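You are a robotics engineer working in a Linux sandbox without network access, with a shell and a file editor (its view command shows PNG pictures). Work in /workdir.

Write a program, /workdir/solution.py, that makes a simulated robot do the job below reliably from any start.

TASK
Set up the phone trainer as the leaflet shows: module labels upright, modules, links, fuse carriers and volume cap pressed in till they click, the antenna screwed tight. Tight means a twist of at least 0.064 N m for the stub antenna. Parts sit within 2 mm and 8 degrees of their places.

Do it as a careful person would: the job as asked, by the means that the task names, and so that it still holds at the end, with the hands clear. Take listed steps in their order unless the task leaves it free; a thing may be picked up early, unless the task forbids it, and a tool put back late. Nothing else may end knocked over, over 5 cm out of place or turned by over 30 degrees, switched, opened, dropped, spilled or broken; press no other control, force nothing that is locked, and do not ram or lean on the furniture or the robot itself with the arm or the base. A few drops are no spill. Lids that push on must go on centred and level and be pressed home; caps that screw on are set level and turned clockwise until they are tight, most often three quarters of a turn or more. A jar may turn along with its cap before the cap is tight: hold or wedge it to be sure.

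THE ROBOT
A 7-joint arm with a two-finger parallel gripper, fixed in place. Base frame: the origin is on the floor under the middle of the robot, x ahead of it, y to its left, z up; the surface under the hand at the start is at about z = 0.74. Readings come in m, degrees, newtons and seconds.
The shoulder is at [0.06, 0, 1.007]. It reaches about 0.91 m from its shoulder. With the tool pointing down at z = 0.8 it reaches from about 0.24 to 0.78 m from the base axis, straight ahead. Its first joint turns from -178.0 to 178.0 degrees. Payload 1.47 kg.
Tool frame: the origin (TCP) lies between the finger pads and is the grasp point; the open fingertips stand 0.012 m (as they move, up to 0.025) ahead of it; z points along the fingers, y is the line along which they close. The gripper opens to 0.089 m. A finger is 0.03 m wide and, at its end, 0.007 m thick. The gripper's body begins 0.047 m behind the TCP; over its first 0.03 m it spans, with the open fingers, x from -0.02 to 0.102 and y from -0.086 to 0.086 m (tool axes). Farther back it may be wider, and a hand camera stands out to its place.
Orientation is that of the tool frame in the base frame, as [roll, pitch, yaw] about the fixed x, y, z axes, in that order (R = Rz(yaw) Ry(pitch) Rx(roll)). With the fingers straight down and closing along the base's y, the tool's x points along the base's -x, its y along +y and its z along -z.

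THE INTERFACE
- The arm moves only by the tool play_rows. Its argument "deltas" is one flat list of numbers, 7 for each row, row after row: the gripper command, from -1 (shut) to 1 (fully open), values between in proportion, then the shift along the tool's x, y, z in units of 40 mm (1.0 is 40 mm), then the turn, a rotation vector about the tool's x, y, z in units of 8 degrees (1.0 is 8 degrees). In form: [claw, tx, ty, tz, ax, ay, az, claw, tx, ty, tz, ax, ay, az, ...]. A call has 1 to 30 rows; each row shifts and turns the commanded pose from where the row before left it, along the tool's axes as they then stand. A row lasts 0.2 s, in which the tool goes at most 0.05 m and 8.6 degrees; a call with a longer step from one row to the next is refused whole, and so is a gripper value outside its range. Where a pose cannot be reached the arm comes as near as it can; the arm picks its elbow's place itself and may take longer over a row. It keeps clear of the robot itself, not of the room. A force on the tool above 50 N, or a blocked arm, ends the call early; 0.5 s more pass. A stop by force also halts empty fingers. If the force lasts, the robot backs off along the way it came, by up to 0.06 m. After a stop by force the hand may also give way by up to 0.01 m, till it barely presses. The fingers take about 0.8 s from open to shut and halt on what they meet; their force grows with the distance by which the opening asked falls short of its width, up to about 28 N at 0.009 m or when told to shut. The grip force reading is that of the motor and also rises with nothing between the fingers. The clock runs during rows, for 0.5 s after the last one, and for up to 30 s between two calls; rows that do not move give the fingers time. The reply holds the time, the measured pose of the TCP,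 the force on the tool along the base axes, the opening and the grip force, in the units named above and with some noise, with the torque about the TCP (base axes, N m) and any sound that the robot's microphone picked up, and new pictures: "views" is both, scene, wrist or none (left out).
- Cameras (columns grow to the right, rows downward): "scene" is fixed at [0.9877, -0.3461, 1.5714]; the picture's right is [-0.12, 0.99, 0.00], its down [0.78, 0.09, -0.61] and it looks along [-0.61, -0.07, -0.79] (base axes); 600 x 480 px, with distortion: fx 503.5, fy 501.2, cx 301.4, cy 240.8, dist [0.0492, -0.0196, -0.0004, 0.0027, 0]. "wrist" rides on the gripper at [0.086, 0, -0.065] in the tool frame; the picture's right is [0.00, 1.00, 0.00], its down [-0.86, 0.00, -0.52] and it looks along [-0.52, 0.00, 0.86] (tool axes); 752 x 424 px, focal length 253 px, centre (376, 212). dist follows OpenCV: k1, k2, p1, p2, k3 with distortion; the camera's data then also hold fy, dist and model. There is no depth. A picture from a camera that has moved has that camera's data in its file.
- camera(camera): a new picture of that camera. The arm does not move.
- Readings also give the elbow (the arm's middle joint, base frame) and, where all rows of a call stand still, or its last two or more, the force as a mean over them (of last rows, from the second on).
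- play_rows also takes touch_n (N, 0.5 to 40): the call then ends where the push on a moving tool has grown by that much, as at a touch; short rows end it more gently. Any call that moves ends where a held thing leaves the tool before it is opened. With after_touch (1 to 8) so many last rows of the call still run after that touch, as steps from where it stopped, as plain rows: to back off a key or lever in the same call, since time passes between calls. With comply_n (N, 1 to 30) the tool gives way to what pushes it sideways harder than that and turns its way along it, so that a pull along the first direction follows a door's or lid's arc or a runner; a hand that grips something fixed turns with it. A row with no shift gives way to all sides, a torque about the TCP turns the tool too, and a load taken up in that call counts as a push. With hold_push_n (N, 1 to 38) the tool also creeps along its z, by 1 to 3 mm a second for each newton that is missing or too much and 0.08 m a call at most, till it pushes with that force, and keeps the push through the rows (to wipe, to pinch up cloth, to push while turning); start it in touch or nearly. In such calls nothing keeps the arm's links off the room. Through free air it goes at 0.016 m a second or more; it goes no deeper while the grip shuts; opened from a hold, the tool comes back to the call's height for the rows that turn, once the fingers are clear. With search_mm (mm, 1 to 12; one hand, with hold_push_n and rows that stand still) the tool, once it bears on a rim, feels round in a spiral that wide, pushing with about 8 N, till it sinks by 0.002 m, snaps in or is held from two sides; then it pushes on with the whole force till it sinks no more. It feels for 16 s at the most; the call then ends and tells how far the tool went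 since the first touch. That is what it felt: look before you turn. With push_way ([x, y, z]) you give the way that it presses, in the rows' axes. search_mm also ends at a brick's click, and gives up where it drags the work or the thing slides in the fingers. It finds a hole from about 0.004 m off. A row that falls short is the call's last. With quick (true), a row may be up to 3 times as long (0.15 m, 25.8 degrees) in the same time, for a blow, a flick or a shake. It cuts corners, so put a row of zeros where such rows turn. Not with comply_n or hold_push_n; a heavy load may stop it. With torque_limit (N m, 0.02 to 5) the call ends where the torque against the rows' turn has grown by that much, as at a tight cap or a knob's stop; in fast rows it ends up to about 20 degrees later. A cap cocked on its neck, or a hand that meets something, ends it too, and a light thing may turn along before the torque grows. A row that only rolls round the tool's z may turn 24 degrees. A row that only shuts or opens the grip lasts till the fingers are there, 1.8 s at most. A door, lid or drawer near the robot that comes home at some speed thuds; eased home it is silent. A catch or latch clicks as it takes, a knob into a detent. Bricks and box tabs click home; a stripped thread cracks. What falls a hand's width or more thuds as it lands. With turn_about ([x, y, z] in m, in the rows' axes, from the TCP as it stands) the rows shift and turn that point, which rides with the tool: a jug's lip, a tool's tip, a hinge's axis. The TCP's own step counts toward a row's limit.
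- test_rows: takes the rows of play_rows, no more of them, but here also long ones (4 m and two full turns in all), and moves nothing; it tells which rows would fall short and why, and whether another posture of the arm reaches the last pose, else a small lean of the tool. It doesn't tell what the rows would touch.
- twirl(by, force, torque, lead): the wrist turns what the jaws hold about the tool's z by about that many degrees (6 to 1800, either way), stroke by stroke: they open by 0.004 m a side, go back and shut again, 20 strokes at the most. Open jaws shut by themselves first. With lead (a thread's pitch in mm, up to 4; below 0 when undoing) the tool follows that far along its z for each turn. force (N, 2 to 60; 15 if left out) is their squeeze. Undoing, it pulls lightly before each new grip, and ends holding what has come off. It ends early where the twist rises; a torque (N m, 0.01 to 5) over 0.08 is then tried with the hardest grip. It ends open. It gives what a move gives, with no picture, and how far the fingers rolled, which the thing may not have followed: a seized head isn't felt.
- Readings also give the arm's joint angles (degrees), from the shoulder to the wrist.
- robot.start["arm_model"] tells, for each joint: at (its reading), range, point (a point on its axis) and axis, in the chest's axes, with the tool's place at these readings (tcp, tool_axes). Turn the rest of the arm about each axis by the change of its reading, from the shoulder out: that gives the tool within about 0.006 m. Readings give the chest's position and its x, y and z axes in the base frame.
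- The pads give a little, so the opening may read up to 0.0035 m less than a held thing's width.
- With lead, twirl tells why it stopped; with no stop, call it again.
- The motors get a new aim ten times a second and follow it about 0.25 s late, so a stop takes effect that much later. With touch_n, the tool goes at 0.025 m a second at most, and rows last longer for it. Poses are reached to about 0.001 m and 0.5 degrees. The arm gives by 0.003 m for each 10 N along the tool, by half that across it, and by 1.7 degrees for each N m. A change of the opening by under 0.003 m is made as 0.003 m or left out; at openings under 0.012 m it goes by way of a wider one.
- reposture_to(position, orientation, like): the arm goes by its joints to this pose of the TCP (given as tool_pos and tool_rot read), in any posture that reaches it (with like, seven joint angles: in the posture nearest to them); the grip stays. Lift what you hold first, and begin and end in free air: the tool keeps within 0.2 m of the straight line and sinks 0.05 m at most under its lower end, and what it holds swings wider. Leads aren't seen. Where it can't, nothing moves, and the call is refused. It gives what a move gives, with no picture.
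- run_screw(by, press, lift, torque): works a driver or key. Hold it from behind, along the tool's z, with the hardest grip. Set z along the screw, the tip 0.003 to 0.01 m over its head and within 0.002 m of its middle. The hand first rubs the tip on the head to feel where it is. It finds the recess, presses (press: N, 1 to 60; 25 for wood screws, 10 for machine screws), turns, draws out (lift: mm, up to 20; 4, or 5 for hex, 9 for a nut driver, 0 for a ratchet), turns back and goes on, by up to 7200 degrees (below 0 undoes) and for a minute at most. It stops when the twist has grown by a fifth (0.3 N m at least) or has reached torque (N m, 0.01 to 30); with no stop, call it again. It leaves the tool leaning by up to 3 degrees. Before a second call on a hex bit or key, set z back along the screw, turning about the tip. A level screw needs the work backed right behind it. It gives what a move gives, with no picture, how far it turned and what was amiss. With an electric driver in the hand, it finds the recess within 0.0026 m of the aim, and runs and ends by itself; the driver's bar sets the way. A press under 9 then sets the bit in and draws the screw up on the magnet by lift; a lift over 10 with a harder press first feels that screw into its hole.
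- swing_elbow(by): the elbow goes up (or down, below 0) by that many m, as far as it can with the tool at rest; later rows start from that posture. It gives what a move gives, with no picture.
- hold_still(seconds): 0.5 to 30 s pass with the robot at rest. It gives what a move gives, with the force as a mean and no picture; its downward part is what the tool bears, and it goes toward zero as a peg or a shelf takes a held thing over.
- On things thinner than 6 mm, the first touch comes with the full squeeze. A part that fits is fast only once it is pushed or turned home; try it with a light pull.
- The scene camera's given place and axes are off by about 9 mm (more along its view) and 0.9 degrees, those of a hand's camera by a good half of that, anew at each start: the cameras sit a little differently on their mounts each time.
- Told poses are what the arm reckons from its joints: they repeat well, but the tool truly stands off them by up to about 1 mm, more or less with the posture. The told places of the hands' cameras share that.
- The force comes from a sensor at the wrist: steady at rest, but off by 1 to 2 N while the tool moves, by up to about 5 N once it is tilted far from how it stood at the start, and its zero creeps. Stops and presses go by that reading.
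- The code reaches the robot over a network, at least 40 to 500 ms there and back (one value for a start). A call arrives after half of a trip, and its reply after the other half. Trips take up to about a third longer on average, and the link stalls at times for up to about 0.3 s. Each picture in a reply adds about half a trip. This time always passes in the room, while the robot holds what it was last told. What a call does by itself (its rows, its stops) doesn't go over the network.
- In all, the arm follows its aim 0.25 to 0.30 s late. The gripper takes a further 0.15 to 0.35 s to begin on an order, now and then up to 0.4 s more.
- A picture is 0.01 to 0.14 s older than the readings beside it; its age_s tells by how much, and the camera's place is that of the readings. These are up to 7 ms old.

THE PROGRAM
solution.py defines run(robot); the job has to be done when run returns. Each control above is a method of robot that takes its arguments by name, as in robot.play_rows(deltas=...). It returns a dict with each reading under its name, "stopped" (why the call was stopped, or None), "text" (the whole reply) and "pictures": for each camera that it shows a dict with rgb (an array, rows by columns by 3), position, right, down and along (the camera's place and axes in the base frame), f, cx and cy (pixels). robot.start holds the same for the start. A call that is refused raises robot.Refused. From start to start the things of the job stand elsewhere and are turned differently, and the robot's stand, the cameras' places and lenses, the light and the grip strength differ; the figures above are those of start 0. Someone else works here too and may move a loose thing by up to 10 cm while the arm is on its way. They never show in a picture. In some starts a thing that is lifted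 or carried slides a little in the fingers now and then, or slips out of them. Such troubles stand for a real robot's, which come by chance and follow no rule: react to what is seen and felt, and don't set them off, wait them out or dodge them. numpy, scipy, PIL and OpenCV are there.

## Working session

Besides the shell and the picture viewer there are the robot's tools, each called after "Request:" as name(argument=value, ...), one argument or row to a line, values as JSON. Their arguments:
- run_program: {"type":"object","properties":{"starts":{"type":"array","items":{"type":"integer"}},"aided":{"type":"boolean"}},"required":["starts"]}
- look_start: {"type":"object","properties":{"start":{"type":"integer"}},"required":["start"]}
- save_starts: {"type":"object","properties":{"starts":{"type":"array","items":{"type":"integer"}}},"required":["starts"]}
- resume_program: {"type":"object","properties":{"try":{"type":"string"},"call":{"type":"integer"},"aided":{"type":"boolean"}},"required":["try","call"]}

Start 0 reads:
clock: 0.0
tool_pos: [0.4051, -0.1127, 1.0827]
tool_rot: [180.0, 0.1, 179.9]
force: [0.0, 0.0, 0.0]
moment: [0.0, 0.0, 0.0]
grip_width: 0.0887
finger_force: 0.1
joint angles: [-97.2, -48.0, 50.6, 117.2, 35.5, 96.5, 126.6]
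elbow: [0.125, 0.1889, 1.2282]
chest position: [-0.0, 0.0, 1.007]
chest axes: [[1.0, 0.0, 0.0], [0.0, 1.0, 0.0], [0.0, 0.0, 1.0]]
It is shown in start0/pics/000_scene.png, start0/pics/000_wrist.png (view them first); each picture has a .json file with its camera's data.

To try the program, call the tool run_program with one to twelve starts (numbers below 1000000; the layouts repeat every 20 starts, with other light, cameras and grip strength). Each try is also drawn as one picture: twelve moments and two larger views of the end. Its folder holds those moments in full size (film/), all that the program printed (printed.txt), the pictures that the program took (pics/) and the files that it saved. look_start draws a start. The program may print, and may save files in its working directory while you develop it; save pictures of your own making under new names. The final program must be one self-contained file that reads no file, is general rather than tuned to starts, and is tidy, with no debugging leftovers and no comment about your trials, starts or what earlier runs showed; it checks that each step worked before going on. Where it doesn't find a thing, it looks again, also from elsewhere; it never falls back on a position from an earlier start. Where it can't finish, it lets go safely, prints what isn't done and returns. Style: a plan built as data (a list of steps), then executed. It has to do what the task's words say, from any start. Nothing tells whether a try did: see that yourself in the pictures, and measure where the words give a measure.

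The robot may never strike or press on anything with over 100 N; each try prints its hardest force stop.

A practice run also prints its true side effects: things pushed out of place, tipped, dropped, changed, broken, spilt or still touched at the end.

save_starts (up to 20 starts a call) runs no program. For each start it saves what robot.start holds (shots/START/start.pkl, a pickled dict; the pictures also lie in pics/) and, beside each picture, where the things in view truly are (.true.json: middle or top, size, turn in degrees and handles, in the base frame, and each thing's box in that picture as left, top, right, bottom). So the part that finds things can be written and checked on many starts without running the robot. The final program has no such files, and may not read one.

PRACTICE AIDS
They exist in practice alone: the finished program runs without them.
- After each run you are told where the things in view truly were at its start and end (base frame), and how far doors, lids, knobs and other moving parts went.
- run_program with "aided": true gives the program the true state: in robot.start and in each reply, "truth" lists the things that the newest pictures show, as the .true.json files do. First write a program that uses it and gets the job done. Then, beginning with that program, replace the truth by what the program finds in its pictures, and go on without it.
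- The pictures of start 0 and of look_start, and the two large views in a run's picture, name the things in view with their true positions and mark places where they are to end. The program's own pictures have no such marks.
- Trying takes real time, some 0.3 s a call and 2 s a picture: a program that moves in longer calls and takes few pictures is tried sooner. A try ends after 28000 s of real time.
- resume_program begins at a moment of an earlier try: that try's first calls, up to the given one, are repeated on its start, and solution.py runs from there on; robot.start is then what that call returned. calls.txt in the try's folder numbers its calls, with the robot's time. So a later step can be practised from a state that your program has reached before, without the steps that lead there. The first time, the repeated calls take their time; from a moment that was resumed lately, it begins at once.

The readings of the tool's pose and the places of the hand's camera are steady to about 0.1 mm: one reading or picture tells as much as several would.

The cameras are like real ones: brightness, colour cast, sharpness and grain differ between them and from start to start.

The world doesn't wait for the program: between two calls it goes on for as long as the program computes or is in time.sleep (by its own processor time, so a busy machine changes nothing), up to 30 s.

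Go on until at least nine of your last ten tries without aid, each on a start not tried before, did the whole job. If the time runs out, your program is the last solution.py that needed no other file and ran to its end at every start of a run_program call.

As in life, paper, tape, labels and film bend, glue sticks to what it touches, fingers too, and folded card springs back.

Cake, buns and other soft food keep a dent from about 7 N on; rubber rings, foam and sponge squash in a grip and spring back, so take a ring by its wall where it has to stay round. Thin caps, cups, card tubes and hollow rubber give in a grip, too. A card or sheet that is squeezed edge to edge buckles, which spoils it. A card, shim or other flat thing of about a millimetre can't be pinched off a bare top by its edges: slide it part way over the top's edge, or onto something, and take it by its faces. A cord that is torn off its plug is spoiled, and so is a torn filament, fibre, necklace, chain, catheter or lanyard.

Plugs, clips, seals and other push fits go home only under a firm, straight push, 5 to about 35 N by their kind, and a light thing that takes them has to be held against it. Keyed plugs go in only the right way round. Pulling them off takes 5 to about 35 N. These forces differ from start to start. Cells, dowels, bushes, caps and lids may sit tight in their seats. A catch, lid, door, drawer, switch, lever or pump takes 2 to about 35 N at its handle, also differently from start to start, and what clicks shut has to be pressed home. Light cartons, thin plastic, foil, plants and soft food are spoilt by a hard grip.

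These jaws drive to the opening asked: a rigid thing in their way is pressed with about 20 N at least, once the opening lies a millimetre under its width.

```bash
cd /workdir; ls -laR . | head -50; cat start0/pics/*.json; nproc; free -g; python3 -c "import cv2, scipy, numpy; print(cv2.__version__, scipy.__version__, numpy.__version__)"
```

```text
.:
total 16
drwxr-xr-x  4 agent agent 4096 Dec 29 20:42 .
drwxr-xr-x 22 root  root  4096 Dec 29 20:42 ..
drwxr-xr-x  2 agent agent 4096 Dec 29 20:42 pics
drwxr-xr-x  3 agent agent 4096 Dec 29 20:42 start0

./pics:
total 8
drwxr-xr-x 2 agent agent 4096 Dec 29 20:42 .
drwxr-xr-x 4 agent agent 4096 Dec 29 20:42 ..

./start0:
total 12
drwxr-xr-x 3 agent agent 4096 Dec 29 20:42 .
drwxr-xr-x 4 agent agent 4096 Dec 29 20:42 ..
drwxr-xr-x 2 agent agent 4096 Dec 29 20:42 pics

./start0/pics:
total 884
drwxr-xr-x 2 agent agent   4096 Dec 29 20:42 .
drwxr-xr-x 3 agent agent   4096 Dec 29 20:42 ..
-rw-r--r-- 1 agent agent    275 Jan  1  1970 000_scene.json
-rw-r--r-- 1 agent agent 409718 Jan  1  1970 000_scene.png
-rw-r--r-- 1 agent agent    197 Jan  1  1970 000_wrist.json
-rw-r--r-- 1 agent agent 471376 Jan  1  1970 000_wrist.png
{"position": [0.9877, -0.3461, 1.5714], "right": [-0.1155, 0.9933, 0.0], "down": [0.7837, 0.0911, -0.6144], "along": [-0.6103, -0.071, -0.789], "f": 503.5, "cx": 301.4, "cy": 240.8, "fy": 501.2, "dist": [0.0492, -0.0196, -0.0004, 0.0027, 0], "model": "radial", "age_s": 0.11}{"position": [0.3186, -0.1129, 1.1478], "right": [0.0008, 1.0, 0.0002], "down": [0.8556, -0.0008, 0.5178], "along": [0.5178, -0.0003, -0.8556], "f": 253.1, "cx": 376.0, "cy": 212.0, "age_s": 0.054}2
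               total        used        free      shared  buff/cache   available
Mem:               3           0           3           0           0           3
Swap:              0           0           0
4.12.0 1.16.1 2.3.5
```

View /workdir/start0/pics/000_scene.png

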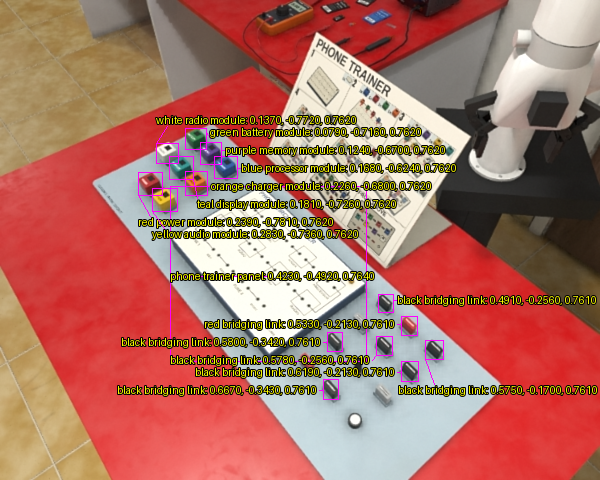

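View /workdir/start0/pics/000_wrist.png

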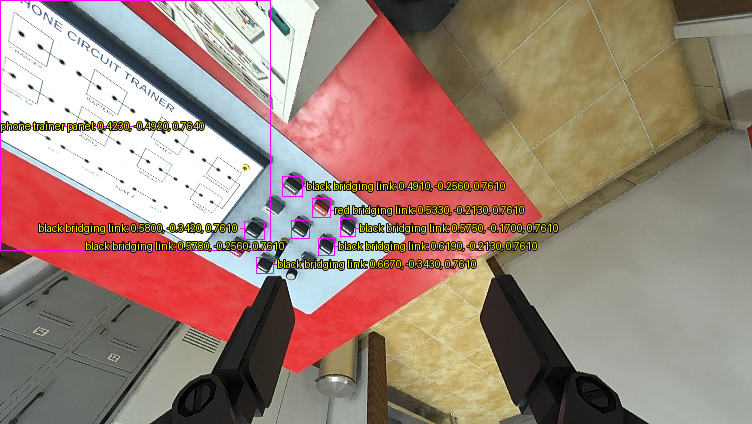

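Request:
save_starts(
  starts=[0,1,2,3,4,5,6,7,8,9,10,11,12,13,14,15,16,17,18,19],
)

```text
shots/0: start.pkl, pics/000_scene.true.json, pics/000_wrist.true.json
shots/1: start.pkl, pics/000_scene.true.json, pics/000_wrist.true.json
shots/2: start.pkl, pics/000_scene.true.json, pics/000_wrist.true.json
shots/3: start.pkl, pics/000_scene.true.json, pics/000_wrist.true.json
shots/4: start.pkl, pics/000_scene.true.json, pics/000_wrist.true.json
shots/5: start.pkl, pics/000_scene.true.json, pics/000_wrist.true.json
shots/6: start.pkl, pics/000_scene.true.json, pics/000_wrist.true.json
shots/7: start.pkl, pics/000_scene.true.json, pics/000_wrist.true.json
shots/8: start.pkl, pics/000_scene.true.json, pics/000_wrist.true.json
shots/9: start.pkl, pics/000_scene.true.json, pics/000_wrist.true.json
shots/10: start.pkl, pics/000_scene.true.json, pics/000_wrist.true.json
shots/11: start.pkl, pics/000_scene.true.json, pics/000_wrist.true.json
shots/12: start.pkl, pics/000_scene.true.json, pics/000_wrist.true.json
shots/13: start.pkl, pics/000_scene.true.json, pics/000_wrist.true.json
shots/14: start.pkl, pics/000_scene.true.json, pics/000_wrist.true.json
shots/15: start.pkl, pics/000_scene.true.json, pics/000_wrist.true.json
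shots/16: start.pkl, pics/000_scene.true.json, pics/000_wrist.true.json
shots/17: start.pkl, pics/000_scene.true.json, pics/000_wrist.true.json
shots/18: start.pkl, pics/000_scene.true.json, pics/000_wrist.true.json
shots/19: start.pkl, pics/000_scene.true.json, pics/000_wrist.true.json
```

Request:
look_start(
  start=1,
)

```text
clock: 0.0
tool_pos: [0.2797, -0.3688, 1.0003]
tool_rot: [-180.0, 0.0, 180.0]
force: [0.0, 0.0, 0.0]
moment: [0.0, 0.0, 0.0]
grip_width: 0.0887
finger_force: 0.1
joint angles: [-57.9, -8.9, -1.3, 121.0, -0.2, 67.8, 121.0]
elbow: [0.0629, -0.0061, 1.305]
chest position: [-0.0001, 0.0001, 1.007]
chest axes: [[1.0, 0.0, 0.0], [0.0, 1.0, 0.0], [0.0, 0.0, 1.0]]
pictures: runs/002_start1/pics/000_scene.png, runs/002_start1/pics/000_wrist.png
```

```bash
cd /workdir; ls -R shots/0; cat shots/0/pics/000_scene.true.json; echo; cat shots/0/pics/000_wrist.true.json; python3 -c "
import pickle
d=pickle.load(open('shots/0/start.pkl','rb'))
for k,v in d.items():
    if k=='pictures':
        for c,p in v.items(): print(c,{a:(b if a!='rgb' else b.shape) for a,b in p.items()})
    else: print(k,v)
"
```

```text
shots/0:
pics
start.pkl

shots/0/pics:
000_scene.json
000_scene.png
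000_scene.true.json
000_wrist.json
000_wrist.png
000_wrist.true.json
{"time_s": 0.0, "things": [{"name": "phone trainer panel", "centre": [0.423, -0.492, 0.764], "size": [0.336, 0.232, 0.041], "yaw": 46.0, "tilt": 0, "foot_top_z": [0.744, 0.785], "box": [170, 186, 366, 361]}, {"name": "orange charger module", "centre": [0.226, -0.68, 0.762], "size": [0.036, 0.036, 0.035], "yaw": 46.0, "tilt": 0, "foot_top_z": [0.745, 0.78], "box": [185, 171, 207, 195]}, {"name": "green battery module", "centre": [0.079, -0.716, 0.762], "size": [0.036, 0.036, 0.035], "yaw": 46.0, "tilt": 0, "foot_top_z": [0.745, 0.78], "box": [185, 128, 206, 149]}, {"name": "red power module", "centre": [0.239, -0.781, 0.762], "size": [0.036, 0.036, 0.035], "yaw": 46.0, "tilt": 0, "foot_top_z": [0.745, 0.78], "box": [138, 172, 162, 195]}, {"name": "blue processor module", "centre": [0.168, -0.624, 0.762], "size": [0.036, 0.036, 0.035], "yaw": 46.0, "tilt": 0, "foot_top_z": [0.745, 0.78], "box": [214, 156, 237, 178]}, {"name": "teal display module", "centre": [0.181, -0.726, 0.762], "size": [0.036, 0.036, 0.035], "yaw": 46.0, "tilt": 0, "foot_top_z": [0.745, 0.78], "box": [169, 156, 193, 179]}, {"name": "yellow audio module", "centre": [0.283, -0.736, 0.762], "size": [0.036, 0.036, 0.035], "yaw": 46.0, "tilt": 0, "foot_top_z": [0.745, 0.78], "box": [152, 188, 177, 211]}, {"name": "purple memory module", "centre": [0.124, -0.67, 0.762], "size": [0.036, 0.036, 0.035], "yaw": 46.0, "tilt": 0, "foot_top_z": [0.745, 0.78], "box": [200, 142, 221, 164]}, {"name": "white radio module", "centre": [0.137, -0.772, 0.762], "size": [0.036, 0.036, 0.035], "yaw": 46.0, "tilt": 0, "foot_top_z": [0.745, 0.78], "box": [156, 143, 178, 163]}, {"name": "black bridging link", "centre": [0.491, -0.256, 0.761], "size": [0.027, 0.012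, 0.033], "yaw": 46.0, "tilt": 0, "foot_top_z": [0.745, 0.778], "box": [378, 294, 393, 312]}, {"name": "black bridging link", "centre": [0.575, -0.17, 0.761], "size": [0.027, 0.012, 0.033], "yaw": 46.0, "tilt": 0, "foot_top_z": [0.745, 0.778], "box": [425, 340, 443, 359]}, {"name": "black bridging link", "centre": [0.578, -0.256, 0.761], "size": [0.027, 0.012, 0.033], "yaw": 46.0, "tilt": 0, "foot_top_z": [0.745, 0.778], "box": [376, 336, 392, 355]}, {"name": "black bridging link", "centre": [0.619, -0.213, 0.761], "size": [0.027, 0.012, 0.033], "yaw": 46.0, "tilt": 0, "foot_top_z": [0.745, 0.778], "box": [401, 361, 418, 381]}, {"name": "black bridging link", "centre": [0.58, -0.342, 0.761], "size": [0.027, 0.012, 0.033], "yaw": 46.0, "tilt": 0, "foot_top_z": [0.745, 0.778], "box": [327, 332, 342, 351]}, {"name": "black bridging link", "centre": [0.667, -0.343, 0.761], "size": [0.027, 0.012, 0.033], "yaw": 46.0, "tilt": 0, "foot_top_z": [0.745, 0.778], "box": [323, 379, 338, 399]}, {"name": "red bridging link", "centre": [0.533, -0.213, 0.761], "size": [0.027, 0.012, 0.033], "yaw": 46.0, "tilt": 0, "foot_top_z": [0.745, 0.778], "box": [401, 316, 417, 335]}]}
{"time_s": 0.0, "things": [{"name": "phone trainer panel", "centre": [0.423, -0.492, 0.764], "size": [0.336, 0.232, 0.041], "yaw": 46.0, "tilt": 0, "foot_top_z": [0.744, 0.785], "box": [0, 0, 270, 250]}, {"name": "orange charger module", "centre": [0.226, -0.68, 0.762], "size": [0.036, 0.036, 0.035], "yaw": 46.0, "tilt": 0, "foot_top_z": [0.745, 0.78]}, {"name": "green battery module", "centre": [0.079, -0.716, 0.762], "size": [0.036, 0.036, 0.035], "yaw": 46.0, "tilt": 0, "foot_top_z": [0.745, 0.78]}, {"name": "red power module", "centre": [0.239, -0.781, 0.762], "size": [0.036, 0.036, 0.035], "yaw": 46.0, "tilt": 0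, "foot_top_z": [0.745, 0.78]}, {"name": "blue processor module", "centre": [0.168, -0.624, 0.762], "size": [0.036, 0.036, 0.035], "yaw": 46.0, "tilt": 0, "foot_top_z": [0.745, 0.78]}, {"name": "teal display module", "centre": [0.181, -0.726, 0.762], "size": [0.036, 0.036, 0.035], "yaw": 46.0, "tilt": 0, "foot_top_z": [0.745, 0.78]}, {"name": "yellow audio module", "centre": [0.283, -0.736, 0.762], "size": [0.036, 0.036, 0.035], "yaw": 46.0, "tilt": 0, "foot_top_z": [0.745, 0.78]}, {"name": "purple memory module", "centre": [0.124, -0.67, 0.762], "size": [0.036, 0.036, 0.035], "yaw": 46.0, "tilt": 0, "foot_top_z": [0.745, 0.78]}, {"name": "white radio module", "centre": [0.137, -0.772, 0.762], "size": [0.036, 0.036, 0.035], "yaw": 46.0, "tilt": 0, "foot_top_z": [0.745, 0.78]}, {"name": "black bridging link", "centre": [0.491, -0.256, 0.761], "size": [0.027, 0.012, 0.033], "yaw": 46.0, "tilt": 0, "foot_top_z": [0.745, 0.778], "box": [282, 176, 302, 196]}, {"name": "black bridging link", "centre": [0.575, -0.17, 0.761], "size": [0.027, 0.012, 0.033], "yaw": 46.0, "tilt": 0, "foot_top_z": [0.745, 0.778], "box": [340, 218, 355, 236]}, {"name": "black bridging link", "centre": [0.578, -0.256, 0.761], "size": [0.027, 0.012, 0.033], "yaw": 46.0, "tilt": 0, "foot_top_z": [0.745, 0.778], "box": [291, 220, 309, 238]}, {"name": "black bridging link", "centre": [0.619, -0.213, 0.761], "size": [0.027, 0.012, 0.033], "yaw": 46.0, "tilt": 0, "foot_top_z": [0.745, 0.778], "box": [318, 238, 334, 255]}, {"name": "black bridging link", "centre": [0.58, -0.342, 0.761], "size": [0.027, 0.012, 0.033], "yaw": 46.0, "tilt": 0, "foot_top_z": [0.745, 0.778], "box": [244, 221, 264, 239]}, {"name": "black bridging link", "centre": [0.667, -0.343, 0.761], "size": [0.027, 0.012, 0.033], "yaw": 46.0,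 "tilt": 0, "foot_top_z": [0.745, 0.778], "box": [256, 257, 273, 273]}, {"name": "red bridging link", "centre": [0.533, -0.213, 0.761], "size": [0.027, 0.012, 0.033], "yaw": 46.0, "tilt": 0, "foot_top_z": [0.745, 0.778], "box": [312, 198, 330, 217]}]}stopped None
text clock: 0.0
tool_pos: [0.4051, -0.1127, 1.0827]
tool_rot: [180.0, 0.1, 179.9]
force: [0.0, 0.0, 0.0]
moment: [0.0, 0.0, 0.0]
grip_width: 0.0887
finger_force: 0.1
joint angles: [-97.2, -48.0, 50.6, 117.2, 35.5, 96.5, 126.6]
elbow: [0.125, 0.1889, 1.2282]
chest position: [-0.0, 0.0, 1.007]
chest axes: [[1.0, 0.0, 0.0], [0.0, 1.0, 0.0], [0.0, 0.0, 1.0]]
clock 0.0
tool_pos [0.4051, -0.1127, 1.0827]
tool_rot [180.0, 0.1, 179.9]
force [0.0, 0.0, 0.0]
moment [0.0, 0.0, 0.0]
grip_width 0.0887
finger_force 0.1
joint angles [-97.2, -48.0, 50.6, 117.2, 35.5, 96.5, 126.6]
elbow [0.125, 0.1889, 1.2282]
chest position [-0.0, 0.0, 1.007]
chest axes [[1.0, 0.0, 0.0], [0.0, 1.0, 0.0], [0.0, 0.0, 1.0]]
scene {'position': array([ 0.9877, -0.3461,  1.5714]), 'right': array([-0.1155,  0.9933,  0.    ]), 'down': array([ 0.7837,  0.0911, -0.6144]), 'along': array([-0.6103, -0.071 , -0.789 ]), 'f': 503.5, 'cx': 301.4, 'cy': 240.8, 'fy': 501.2, 'dist': array([ 0.0492, -0.0196, -0.0004,  0.0027,  0.    ]), 'model': 'radial', 'age_s': 0.11, 'rgb': (480, 600, 3)}
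wrist {'position': array([ 0.3186, -0.1129,  1.1478]), 'right': array([8.e-04, 1.e+00, 2.e-04]), 'down': array([ 8.556e-01, -8.000e-04,  5.178e-01]), 'along': array([ 5.178e-01, -3.000e-04, -8.556e-01]), 'f': 253.1, 'cx': 376.0, 'cy': 212.0, 'age_s': 0.054, 'rgb': (424, 752, 3)}
arm_model {'at': [-97.24, -48.03, 50.64, 117.21, 35.49, 96.46, 126.64], 'range': [[-175.0, 175.0], [-116.0, 118.0], [-175.0, 175.0], [-3.0, 181.0], [-175.0, 175.0], [-95.0, 178.0], [-175.0, 175.0]], 'point': [[0.06, 0.0, 0.0], [0.06, 0.0, 0.0], [0.0874, 0.2161, 0.1959], [0.1249, 0.1889, 0.2207], [0.3593, -0.052, 0.3224], [0.3593, -0.052, 0.3224], [0.4049, -0.1129, 0.2254]], 'axis': [[0.0, 0.0, 1.0], [0.992, -0.126, 0.0], [0.0937, 0.7375, 0.6688], [0.6943, 0.4331, -0.5749], [0.5918, -0.7981, 0.1134], [0.8031, 0.5958, 0.0024], [0.0024, 0.0008, -1.0]], 'slides': [False, False, False, False, False, False, False], 'tcp': [0.4052, -0.1128, 0.0756], 'tool_axes': [[-1.0, 0.0012, -0.0024], [0.0012, 1.0, 0.0008], [0.0024, 0.0008, -1.0]]}
```

View /workdir/runs/002_start1/pics/000_scene.png

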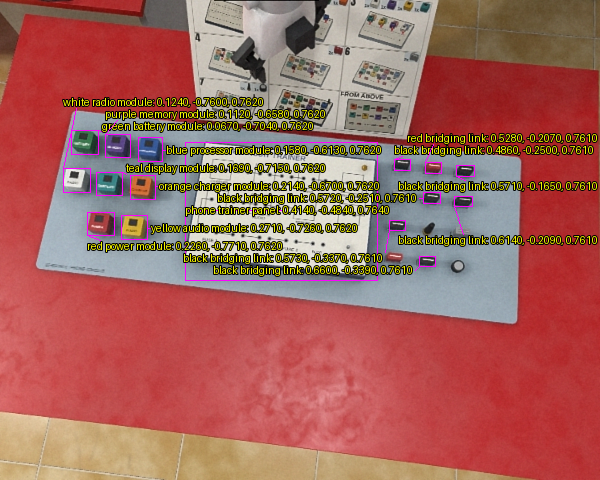

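View /workdir/runs/002_start1/pics/000_wrist.png

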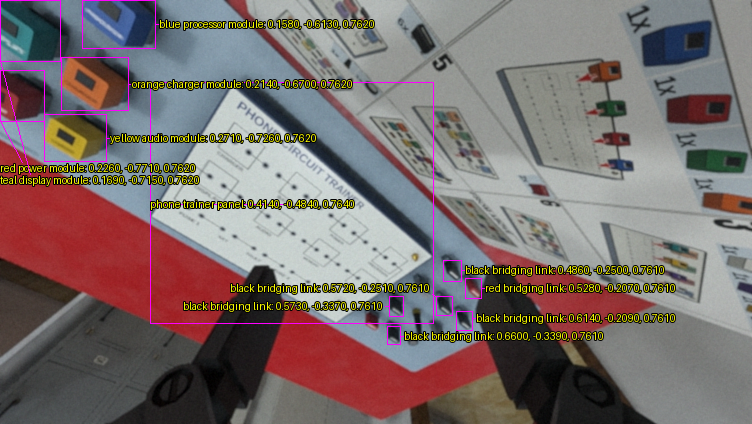

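```bash
cd /workdir; mkdir -p dev; python3 -c "
import pickle, json, cv2, numpy as np
ims=[];ws=[]
for s in range(20):
    d=pickle.load(open(f'shots/{s}/start.pkl','rb'))
    im=d['pictures']['scene']['rgb'][:,:,::-1].copy(); cv2.putText(im,str(s),(10,30),0,1,(255,255,0),2); ims.append(im)
    w=d['pictures']['wrist']['rgb'][:,:,::-1].copy(); cv2.putText(w,str(s),(10,30),0,1,(255,255,0),2); ws.append(w)
    t=json.load(open(f'shots/{s}/pics/000_scene.true.json'))['things']
    print(s,im.shape,w.shape,d['tool_pos'],d['tool_rot'],d['pictures']['scene']['position'],d['pictures']['scene']['f'],d['pictures']['wrist']['f'],[ (x['centre'],x['yaw'],x['size'],x['foot_top_z']) for x in t if 'panel' in x['name']], len(t))
for k in range(0,20,6):
    g=ims[k:k+6]
    while len(g)<6: g.append(g[0]*0)
    cv2.imwrite(f'dev/m_scene{k}.png',np.vstack([np.hstack(g[:3]),np.hstack(g[3:])]))
    g=ws[k:k+6]
    while len(g)<6: g.append(g[0]*0)
    cv2.imwrite(f'dev/m_wrist{k}.png',np.vstack([np.hstack(g[:2]),np.hstack(g[2:4]),np.hstack(g[4:])]))
"
```

```text
0 (480, 600, 3) (424, 752, 3) [0.4051, -0.1127, 1.0827] [180.0, 0.1, 179.9] [ 0.9877 -0.3461  1.5714] 503.5 253.1 [([0.423, -0.492, 0.764], 46.0, [0.336, 0.232, 0.041], [0.744, 0.785])] 16
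1 (480, 600, 3) (424, 752, 3) [0.2797, -0.3688, 1.0003] [-180.0, 0.0, 180.0] [ 0.6942 -0.6525  1.7779] 556.9 253.1 [([0.414, -0.484, 0.764], 45.0, [0.336, 0.232, 0.041], [0.744, 0.785])] 16
2 (480, 600, 3) (424, 752, 3) [0.266, -0.4481, 1.0571] [-180.0, 0.0, 179.9] [ 0.7885 -0.5923  1.7505] 507.1 253.1 [([0.417, -0.495, 0.764], 44.0, [0.336, 0.232, 0.041], [0.744, 0.785])] 16
3 (480, 600, 3) (424, 752, 3) [0.4607, -0.0471, 0.998] [-180.0, 0.0, -179.9] [ 0.7162 -0.6828  1.7846] 577.0 253.1 [([0.414, -0.484, 0.764], 45.0, [0.336, 0.232, 0.041], [0.744, 0.785])] 16
4 (480, 600, 3) (424, 752, 3) [0.162, -0.4764, 1.052] [180.0, 0.0, 180.0] [ 0.5591 -0.6821  1.8013] 545.1 253.1 [([0.414, -0.484, 0.764], 45.0, [0.336, 0.232, 0.041], [0.744, 0.785])] 16
5 (480, 600, 3) (424, 752, 3) [0.3828, -0.2085, 1.067] [180.0, 0.0, -180.0] [ 0.6501 -0.624   1.7797] 539.3 253.1 [([0.414, -0.484, 0.764], 45.0, [0.336, 0.232, 0.041], [0.744, 0.785])] 16
6 (480, 600, 3) (424, 752, 3) [0.3193, -0.2555, 1.0133] [179.8, 0.0, -180.0] [ 1.3203 -0.4206  1.7632] 639.6 253.1 [([0.422, -0.496, 0.764], 44.0, [0.336, 0.232, 0.041], [0.744, 0.785])] 16
7 (480, 600, 3) (424, 752, 3) [0.395, -0.0977, 1.1006] [180.0, 0.0, -179.8] [ 0.6041 -0.6569  1.7943] 569.8 253.1 [([0.419, -0.492, 0.764], 45.0, [0.336, 0.232, 0.041], [0.744, 0.785])] 16
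8 (480, 600, 3) (424, 752, 3) [0.2971, -0.4095, 1.0802] [179.9, 0.0, -179.9] [ 0.6746 -0.5859  1.788 ] 516.7 253.1 [([0.415, -0.498, 0.764], 45.0, [0.336, 0.232, 0.041], [0.744, 0.785])] 16
9 (480, 600, 3) (424, 752, 3) [0.1515, -0.39, 1.0364] [180.0, 0.1, 179.8] [ 1.0588 -0.406   1.5094] 520.7 253.1 [([0.414, -0.484, 0.764], 45.0, [0.336, 0.232, 0.041], [0.744, 0.785])] 16
10 (480, 600, 3) (424, 752, 3) [0.3693, -0.3799, 1.0982] [180.0, 0.0, -180.0] [ 0.7587 -0.7347  1.7455] 583.7 253.1 [([0.414, -0.484, 0.764], 45.0, [0.336, 0.232, 0.041], [0.744, 0.785])] 16
11 (480, 600, 3) (424, 752, 3) [0.4473, -0.2915, 1.0207] [-180.0, 0.1, 180.0] [ 0.7808 -0.6343  1.7518] 548.7 253.1 [([0.414, -0.484, 0.764], 45.0, [0.336, 0.232, 0.041], [0.744, 0.785])] 16
12 (480, 600, 3) (424, 752, 3) [0.1011, -0.4956, 1.0629] [-179.9, 0.0, 180.0] [ 0.6775 -0.795   1.7395] 544.9 253.1 [([0.414, -0.484, 0.764], 45.0, [0.336, 0.232, 0.041], [0.744, 0.785])] 16
13 (480, 600, 3) (424, 752, 3) [0.4409, -0.1209, 1.0982] [-180.0, 0.1, -180.0] [ 0.672  -0.6832  1.7682] 561.6 253.1 [([0.414, -0.484, 0.764], 45.0, [0.336, 0.232, 0.041], [0.744, 0.785])] 16
14 (480, 600, 3) (424, 752, 3) [0.4597, -0.0546, 1.0092] [-180.0, 0.0, 180.0] [ 0.7366 -0.6929  1.7714] 579.8 253.1 [([0.414, -0.484, 0.764], 45.0, [0.336, 0.232, 0.041], [0.744, 0.785])] 16
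15 (480, 600, 3) (424, 752, 3) [0.3886, -0.2516, 1.067] [180.0, 0.0, -180.0] [ 0.6196 -0.7038  1.7877] 559.1 253.1 [([0.414, -0.484, 0.764], 45.0, [0.336, 0.232, 0.041], [0.744, 0.785])] 16
16 (480, 600, 3) (424, 752, 3) [0.2432, -0.2618, 1.0702] [180.0, 0.0, -180.0] [ 0.5461 -0.6837  1.7754] 519.9 253.1 [([0.414, -0.484, 0.764], 45.0, [0.336, 0.232, 0.041], [0.744, 0.785])] 16
17 (480, 600, 3) (424, 752, 3) [0.24, -0.3971, 1.1] [179.9, -0.1, -179.9] [ 0.5717 -0.7359  1.7897] 537.6 253.1 [([0.414, -0.484, 0.764], 45.0, [0.336, 0.232, 0.041], [0.744, 0.785])] 16
18 (480, 600, 3) (424, 752, 3) [0.2816, -0.2937, 0.9924] [180.0, 0.0, -180.0] [ 0.6667 -0.6078  1.7731] 524.1 253.1 [([0.414, -0.484, 0.764], 45.0, [0.336, 0.232, 0.041], [0.744, 0.785])] 16
19 (480, 600, 3) (424, 752, 3) [0.1867, -0.4826, 1.0174] [180.0, 0.0, -180.0] [ 0.7373 -0.6048  1.7704] 533.6 253.1 [([0.414, -0.484, 0.764], 45.0, [0.336, 0.232, 0.041], [0.744, 0.785])] 16
```

View /workdir/dev/m_scene0.png

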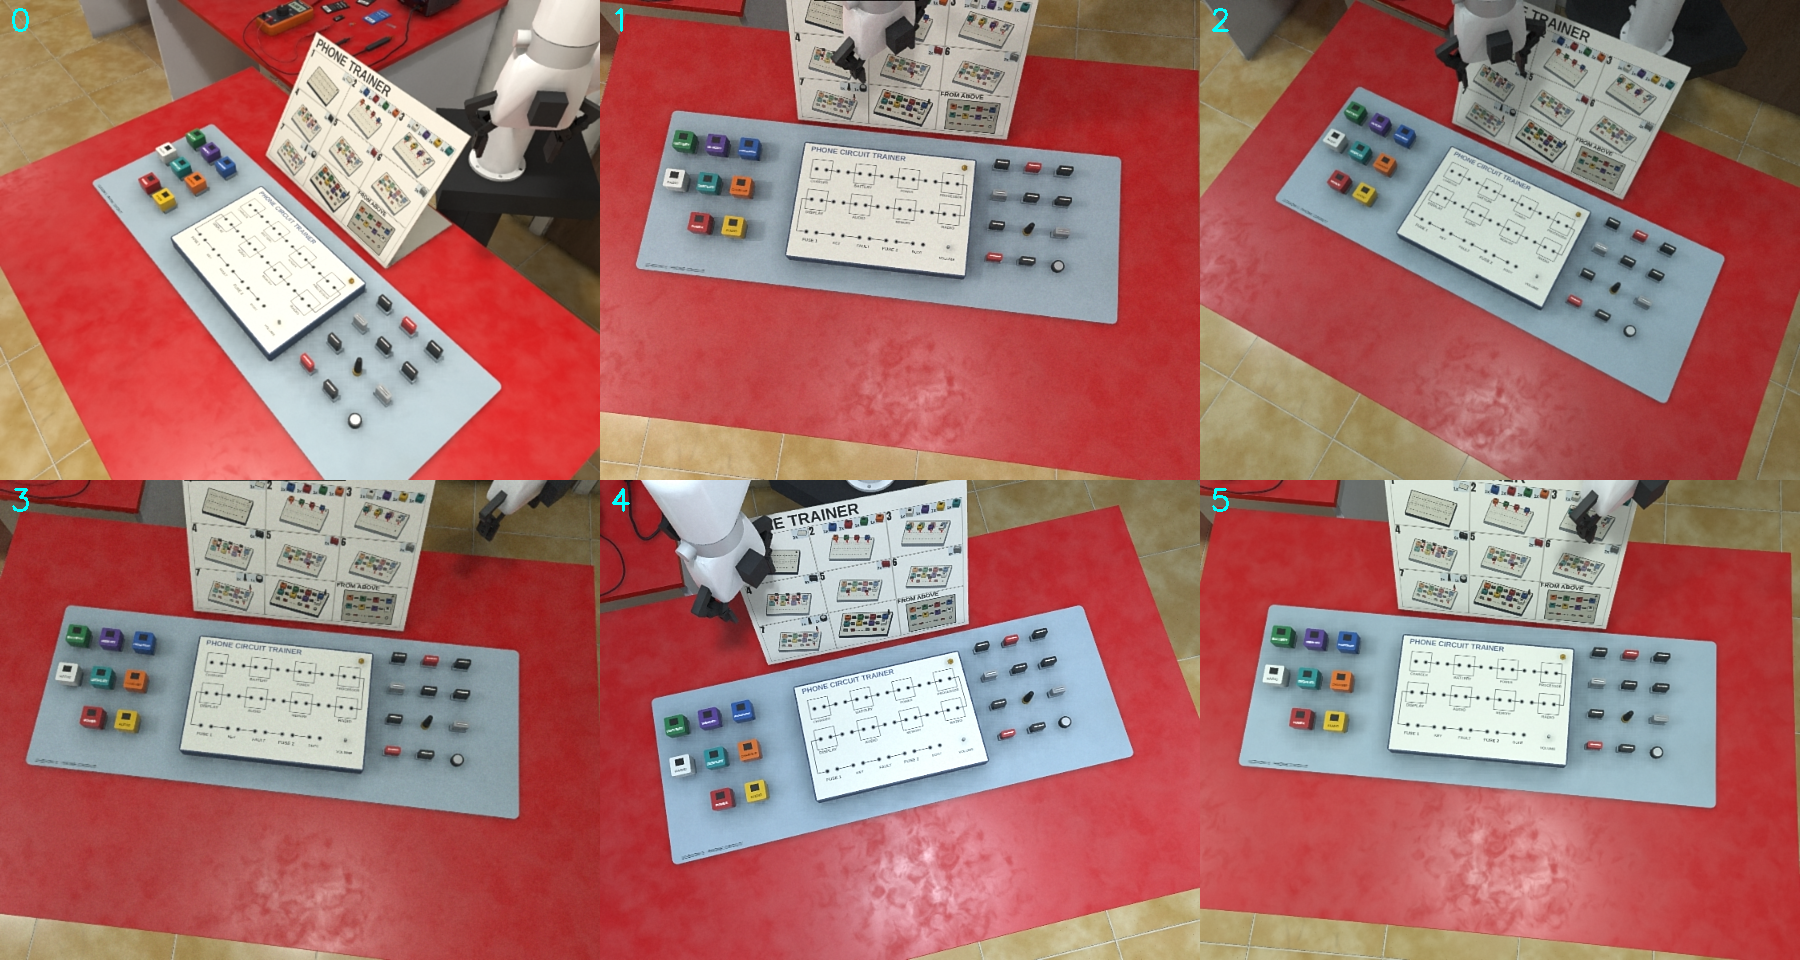

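View /workdir/dev/m_scene6.png

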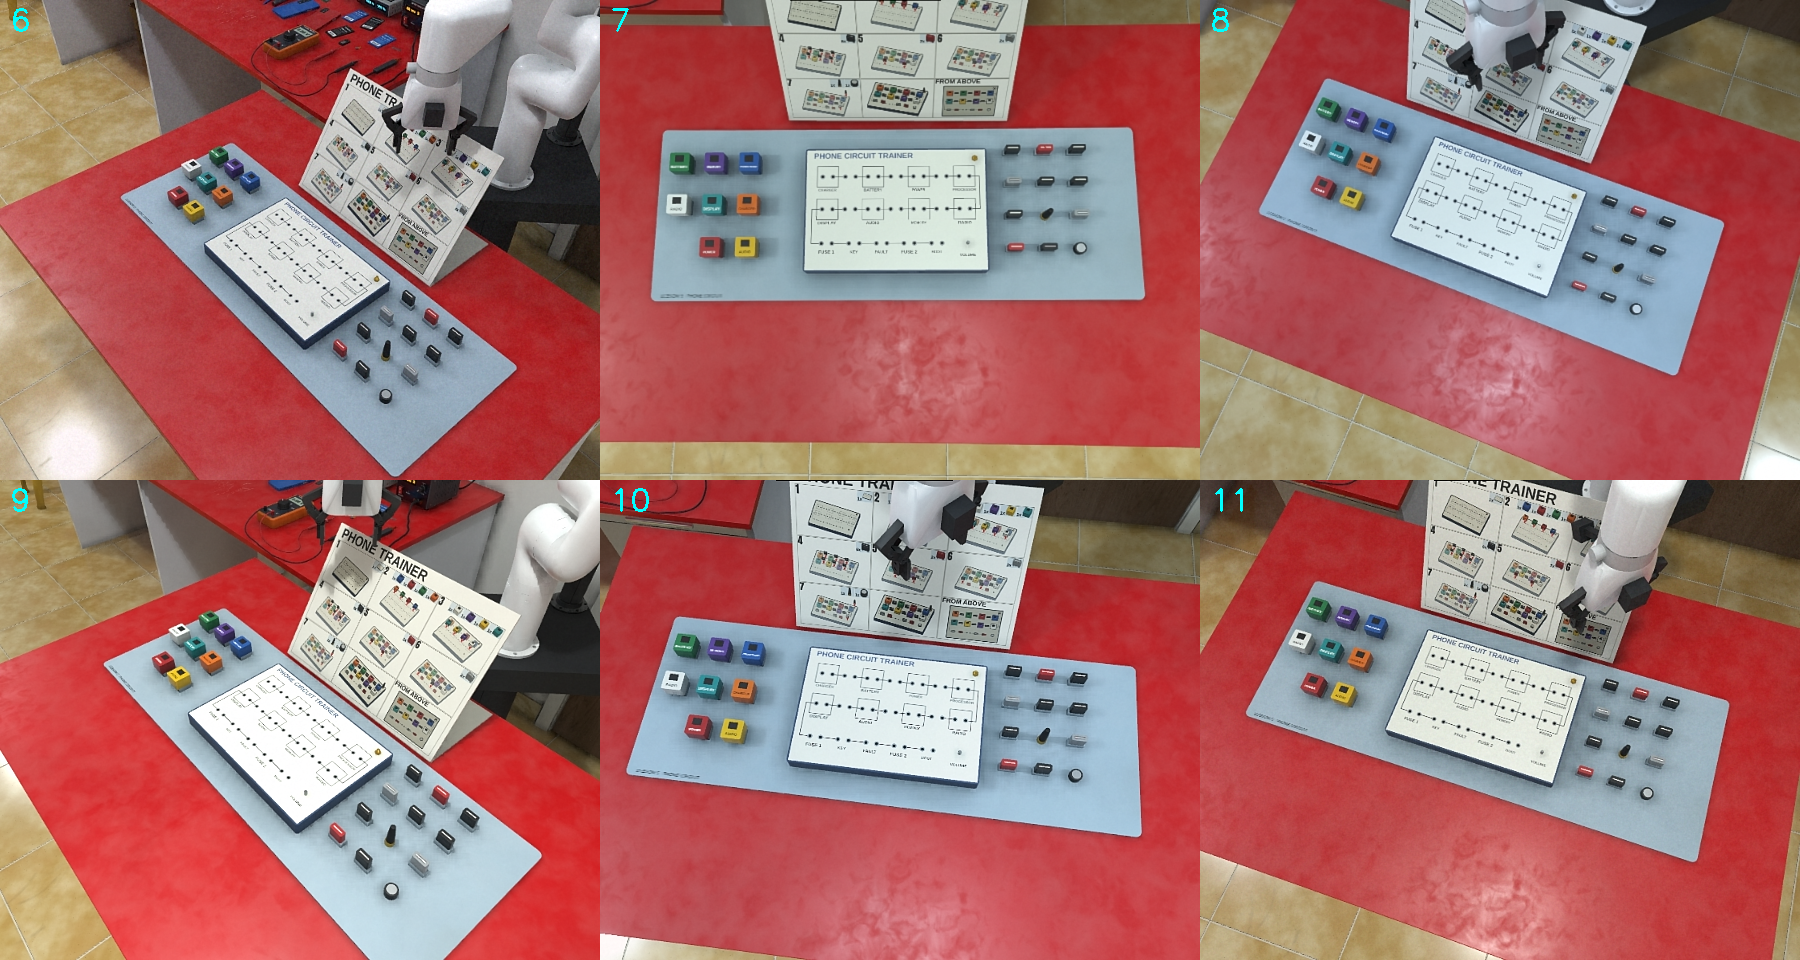

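View /workdir/dev/m_scene12.png

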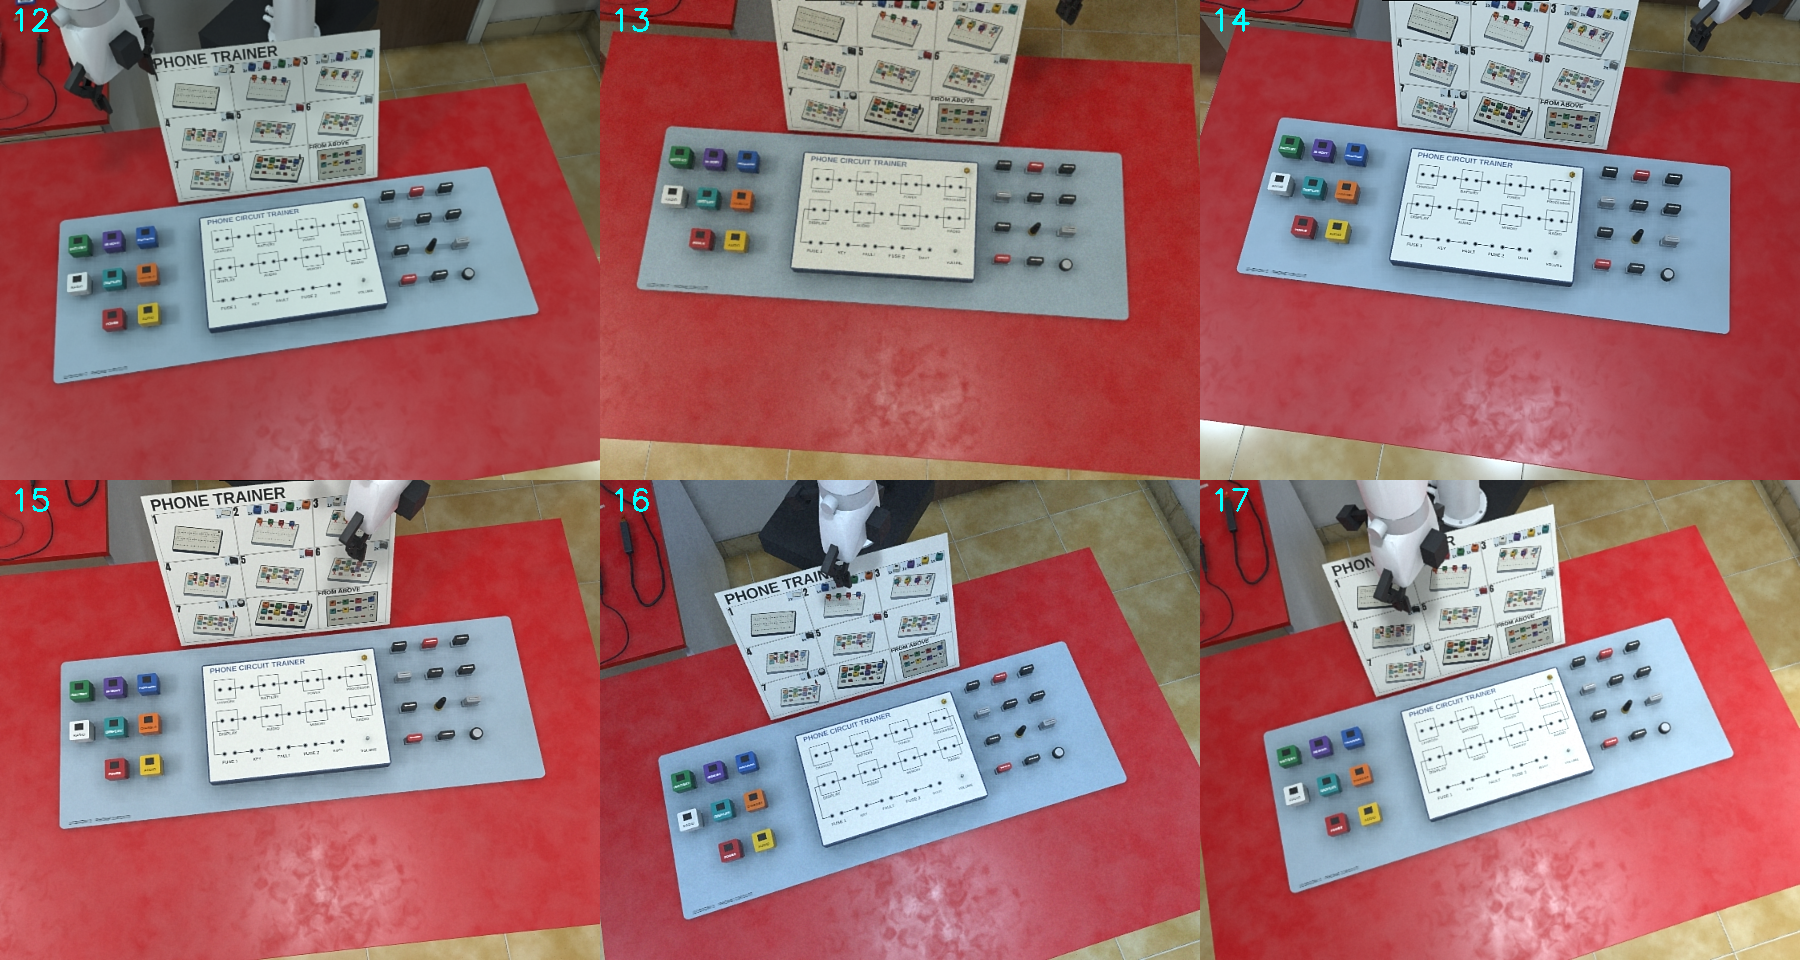

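```bash
cd /workdir; python3 -c "
import pickle, json, cv2, numpy as np
for s in range(20):
    t=json.load(open(f'shots/{s}/pics/000_scene.true.json'))['things']
    p=t[0]; a=np.radians(p['yaw']); R=np.array([[np.cos(a),np.sin(a)],[-np.sin(a),np.cos(a)]])
    print(s,' '.join('%s(%d,%d,%d)'%(x['name'][:2],*(R@(np.array(x['centre'][:2])-p['centre'][:2])*1000),x['yaw']-p['yaw']) for x in t[1:]))
ws=[]
for s in [1,8,11,18]:
    d=pickle.load(open(f'shots/{s}/start.pkl','rb'))
    ws.append(d['pictures']['wrist']['rgb'][:,:,::-1])
cv2.imwrite('dev/a.png',np.vstack([np.hstack(ws[:2]),np.hstack(ws[2:])]))
d=pickle.load(open(f'shots/12/start.pkl','rb'))
im=d['pictures']['scene']['rgb'][20:210,140:400,::-1]
cv2.imwrite('dev/b.png',cv2.resize(im,None,fx=5,fy=5,interpolation=cv2.INTER_CUBIC))
"
```

```text
0 or(-272,11,0) gr(-400,91,0) re(-335,-68,0) bl(-272,91,0) te(-336,11,0) ye(-272,-68,0) pu(-335,91,0) wh(-400,11,0) bl(217,115,0) bl(337,114,0) bl(277,52,0) bl(336,52,0) bl(216,-8,0) bl(276,-72,0) re(277,114,0)
1 or(-272,9,0) gr(-400,89,0) re(-335,-70,0) bl(-272,89,0) te(-336,9,0) ye(-272,-70,0) pu(-336,90,0) wh(-400,9,0) bl(216,114,0) bl(336,114,0) bl(276,53,0) bl(335,53,0) bl(216,-8,0) bl(276,-71,0) re(276,115,0)
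2 or(-271,7,0) gr(-400,86,0) re(-335,-72,0) bl(-272,87,0) te(-336,7,0) ye(-271,-71,0) pu(-336,87,0) wh(-399,6,0) bl(216,117,0) bl(336,118,0) bl(276,55,0) bl(336,56,0) bl(217,-6,0) bl(277,-67,0) re(276,117,0)
3 or(-272,9,0) gr(-400,89,0) re(-335,-70,0) bl(-272,89,0) te(-336,9,0) ye(-272,-70,0) pu(-336,90,0) wh(-400,9,0) bl(216,114,0) bl(336,114,0) bl(276,53,0) bl(335,53,0) bl(216,-8,0) bl(276,-71,0) re(276,115,0)
4 or(-272,9,0) gr(-400,89,0) re(-335,-70,0) bl(-272,89,0) te(-336,9,0) ye(-272,-70,0) pu(-336,90,0) wh(-400,9,0) bl(216,114,0) bl(336,114,0) bl(276,53,0) bl(335,53,0) bl(216,-8,0) bl(276,-71,0) re(276,115,0)
5 or(-272,9,0) gr(-400,89,0) re(-335,-70,0) bl(-272,89,0) te(-336,9,0) ye(-272,-70,0) pu(-336,90,0) wh(-400,9,0) bl(216,114,0) bl(336,114,0) bl(276,53,0) bl(335,53,0) bl(216,-8,0) bl(276,-71,0) re(276,115,0)
6 or(-271,7,0) gr(-400,86,0) re(-334,-73,0) bl(-272,87,0) te(-335,6,0) ye(-271,-71,0) pu(-336,86,0) wh(-399,6,0) bl(216,116,0) bl(335,117,0) bl(276,55,0) bl(337,55,0) bl(217,-7,0) bl(277,-69,0) re(276,116,0)
7 or(-272,7,0) gr(-400,86,0) re(-335,-72,0) bl(-272,87,0) te(-335,7,0) ye(-271,-72,0) pu(-336,87,0) wh(-400,7,0) bl(216,117,0) bl(335,118,0) bl(276,55,0) bl(337,55,0) bl(217,-7,0) bl(277,-68,0) re(275,117,0)
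8 or(-271,11,0) gr(-399,92,0) re(-336,-67,0) bl(-271,91,0) te(-335,12,0) ye(-272,-68,0) pu(-335,91,0) wh(-399,12,0) bl(217,113,0) bl(337,112,0) bl(277,50,0) bl(337,50,0) bl(217,-10,0) bl(276,-72,0) re(277,112,0)
9 or(-272,9,0) gr(-400,89,0) re(-335,-70,0) bl(-272,89,0) te(-336,9,0) ye(-272,-70,0) pu(-336,90,0) wh(-400,9,0) bl(216,114,0) bl(336,114,0) bl(276,53,0) bl(335,53,0) bl(216,-8,0) bl(276,-71,0) re(276,115,0)
10 or(-272,9,0) gr(-400,89,0) re(-335,-70,0) bl(-272,89,0) te(-336,9,0) ye(-272,-70,0) pu(-336,90,0) wh(-400,9,0) bl(216,114,0) bl(336,114,0) bl(276,53,0) bl(335,53,0) bl(216,-8,0) bl(276,-71,0) re(276,115,0)
11 or(-272,9,0) gr(-400,89,0) re(-335,-70,0) bl(-272,89,0) te(-336,9,0) ye(-272,-70,0) pu(-336,90,0) wh(-400,9,0) bl(216,114,0) bl(336,114,0) bl(276,53,0) bl(335,53,0) bl(216,-8,0) bl(276,-71,0) re(276,115,0)
12 or(-272,9,0) gr(-400,89,0) re(-335,-70,0) bl(-272,89,0) te(-336,9,0) ye(-272,-70,0) pu(-336,90,0) wh(-400,9,0) bl(216,114,0) bl(336,114,0) bl(276,53,0) bl(335,53,0) bl(216,-8,0) bl(276,-71,0) re(276,115,0)
13 or(-272,9,0) gr(-400,89,0) re(-335,-70,0) bl(-272,89,0) te(-336,9,0) ye(-272,-70,0) pu(-336,90,0) wh(-400,9,0) bl(216,114,0) bl(336,114,0) bl(276,53,0) bl(335,53,0) bl(216,-8,0) bl(276,-71,0) re(276,115,0)
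14 or(-272,9,0) gr(-400,89,0) re(-335,-70,0) bl(-272,89,0) te(-336,9,0) ye(-272,-70,0) pu(-336,90,0) wh(-400,9,0) bl(216,114,0) bl(336,114,0) bl(276,53,0) bl(335,53,0) bl(216,-8,0) bl(276,-71,0) re(276,115,0)
15 or(-272,9,0) gr(-400,89,0) re(-335,-70,0) bl(-272,89,0) te(-336,9,0) ye(-272,-70,0) pu(-336,90,0) wh(-400,9,0) bl(216,114,0) bl(336,114,0) bl(276,53,0) bl(335,53,0) bl(216,-8,0) bl(276,-71,0) re(276,115,0)
16 or(-272,9,0) gr(-400,89,0) re(-335,-70,0) bl(-272,89,0) te(-336,9,0) ye(-272,-70,0) pu(-336,90,0) wh(-400,9,0) bl(216,114,0) bl(336,114,0) bl(276,53,0) bl(335,53,0) bl(216,-8,0) bl(276,-71,0) re(276,115,0)
17 or(-272,9,0) gr(-400,89,0) re(-335,-70,0) bl(-272,89,0) te(-336,9,0) ye(-272,-70,0) pu(-336,90,0) wh(-400,9,0) bl(216,114,0) bl(336,114,0) bl(276,53,0) bl(335,53,0) bl(216,-8,0) bl(276,-71,0) re(276,115,0)
18 or(-272,9,0) gr(-400,89,0) re(-335,-70,0) bl(-272,89,0) te(-336,9,0) ye(-272,-70,0) pu(-336,90,0) wh(-400,9,0) bl(216,114,0) bl(336,114,0) bl(276,53,0) bl(335,53,0) bl(216,-8,0) bl(276,-71,0) re(276,115,0)
19 or(-272,9,0) gr(-400,89,0) re(-335,-70,0) bl(-272,89,0) te(-336,9,0) ye(-272,-70,0) pu(-336,90,0) wh(-400,9,0) bl(216,114,0) bl(336,114,0) bl(276,53,0) bl(335,53,0) bl(216,-8,0) bl(276,-71,0) re(276,115,0)
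```

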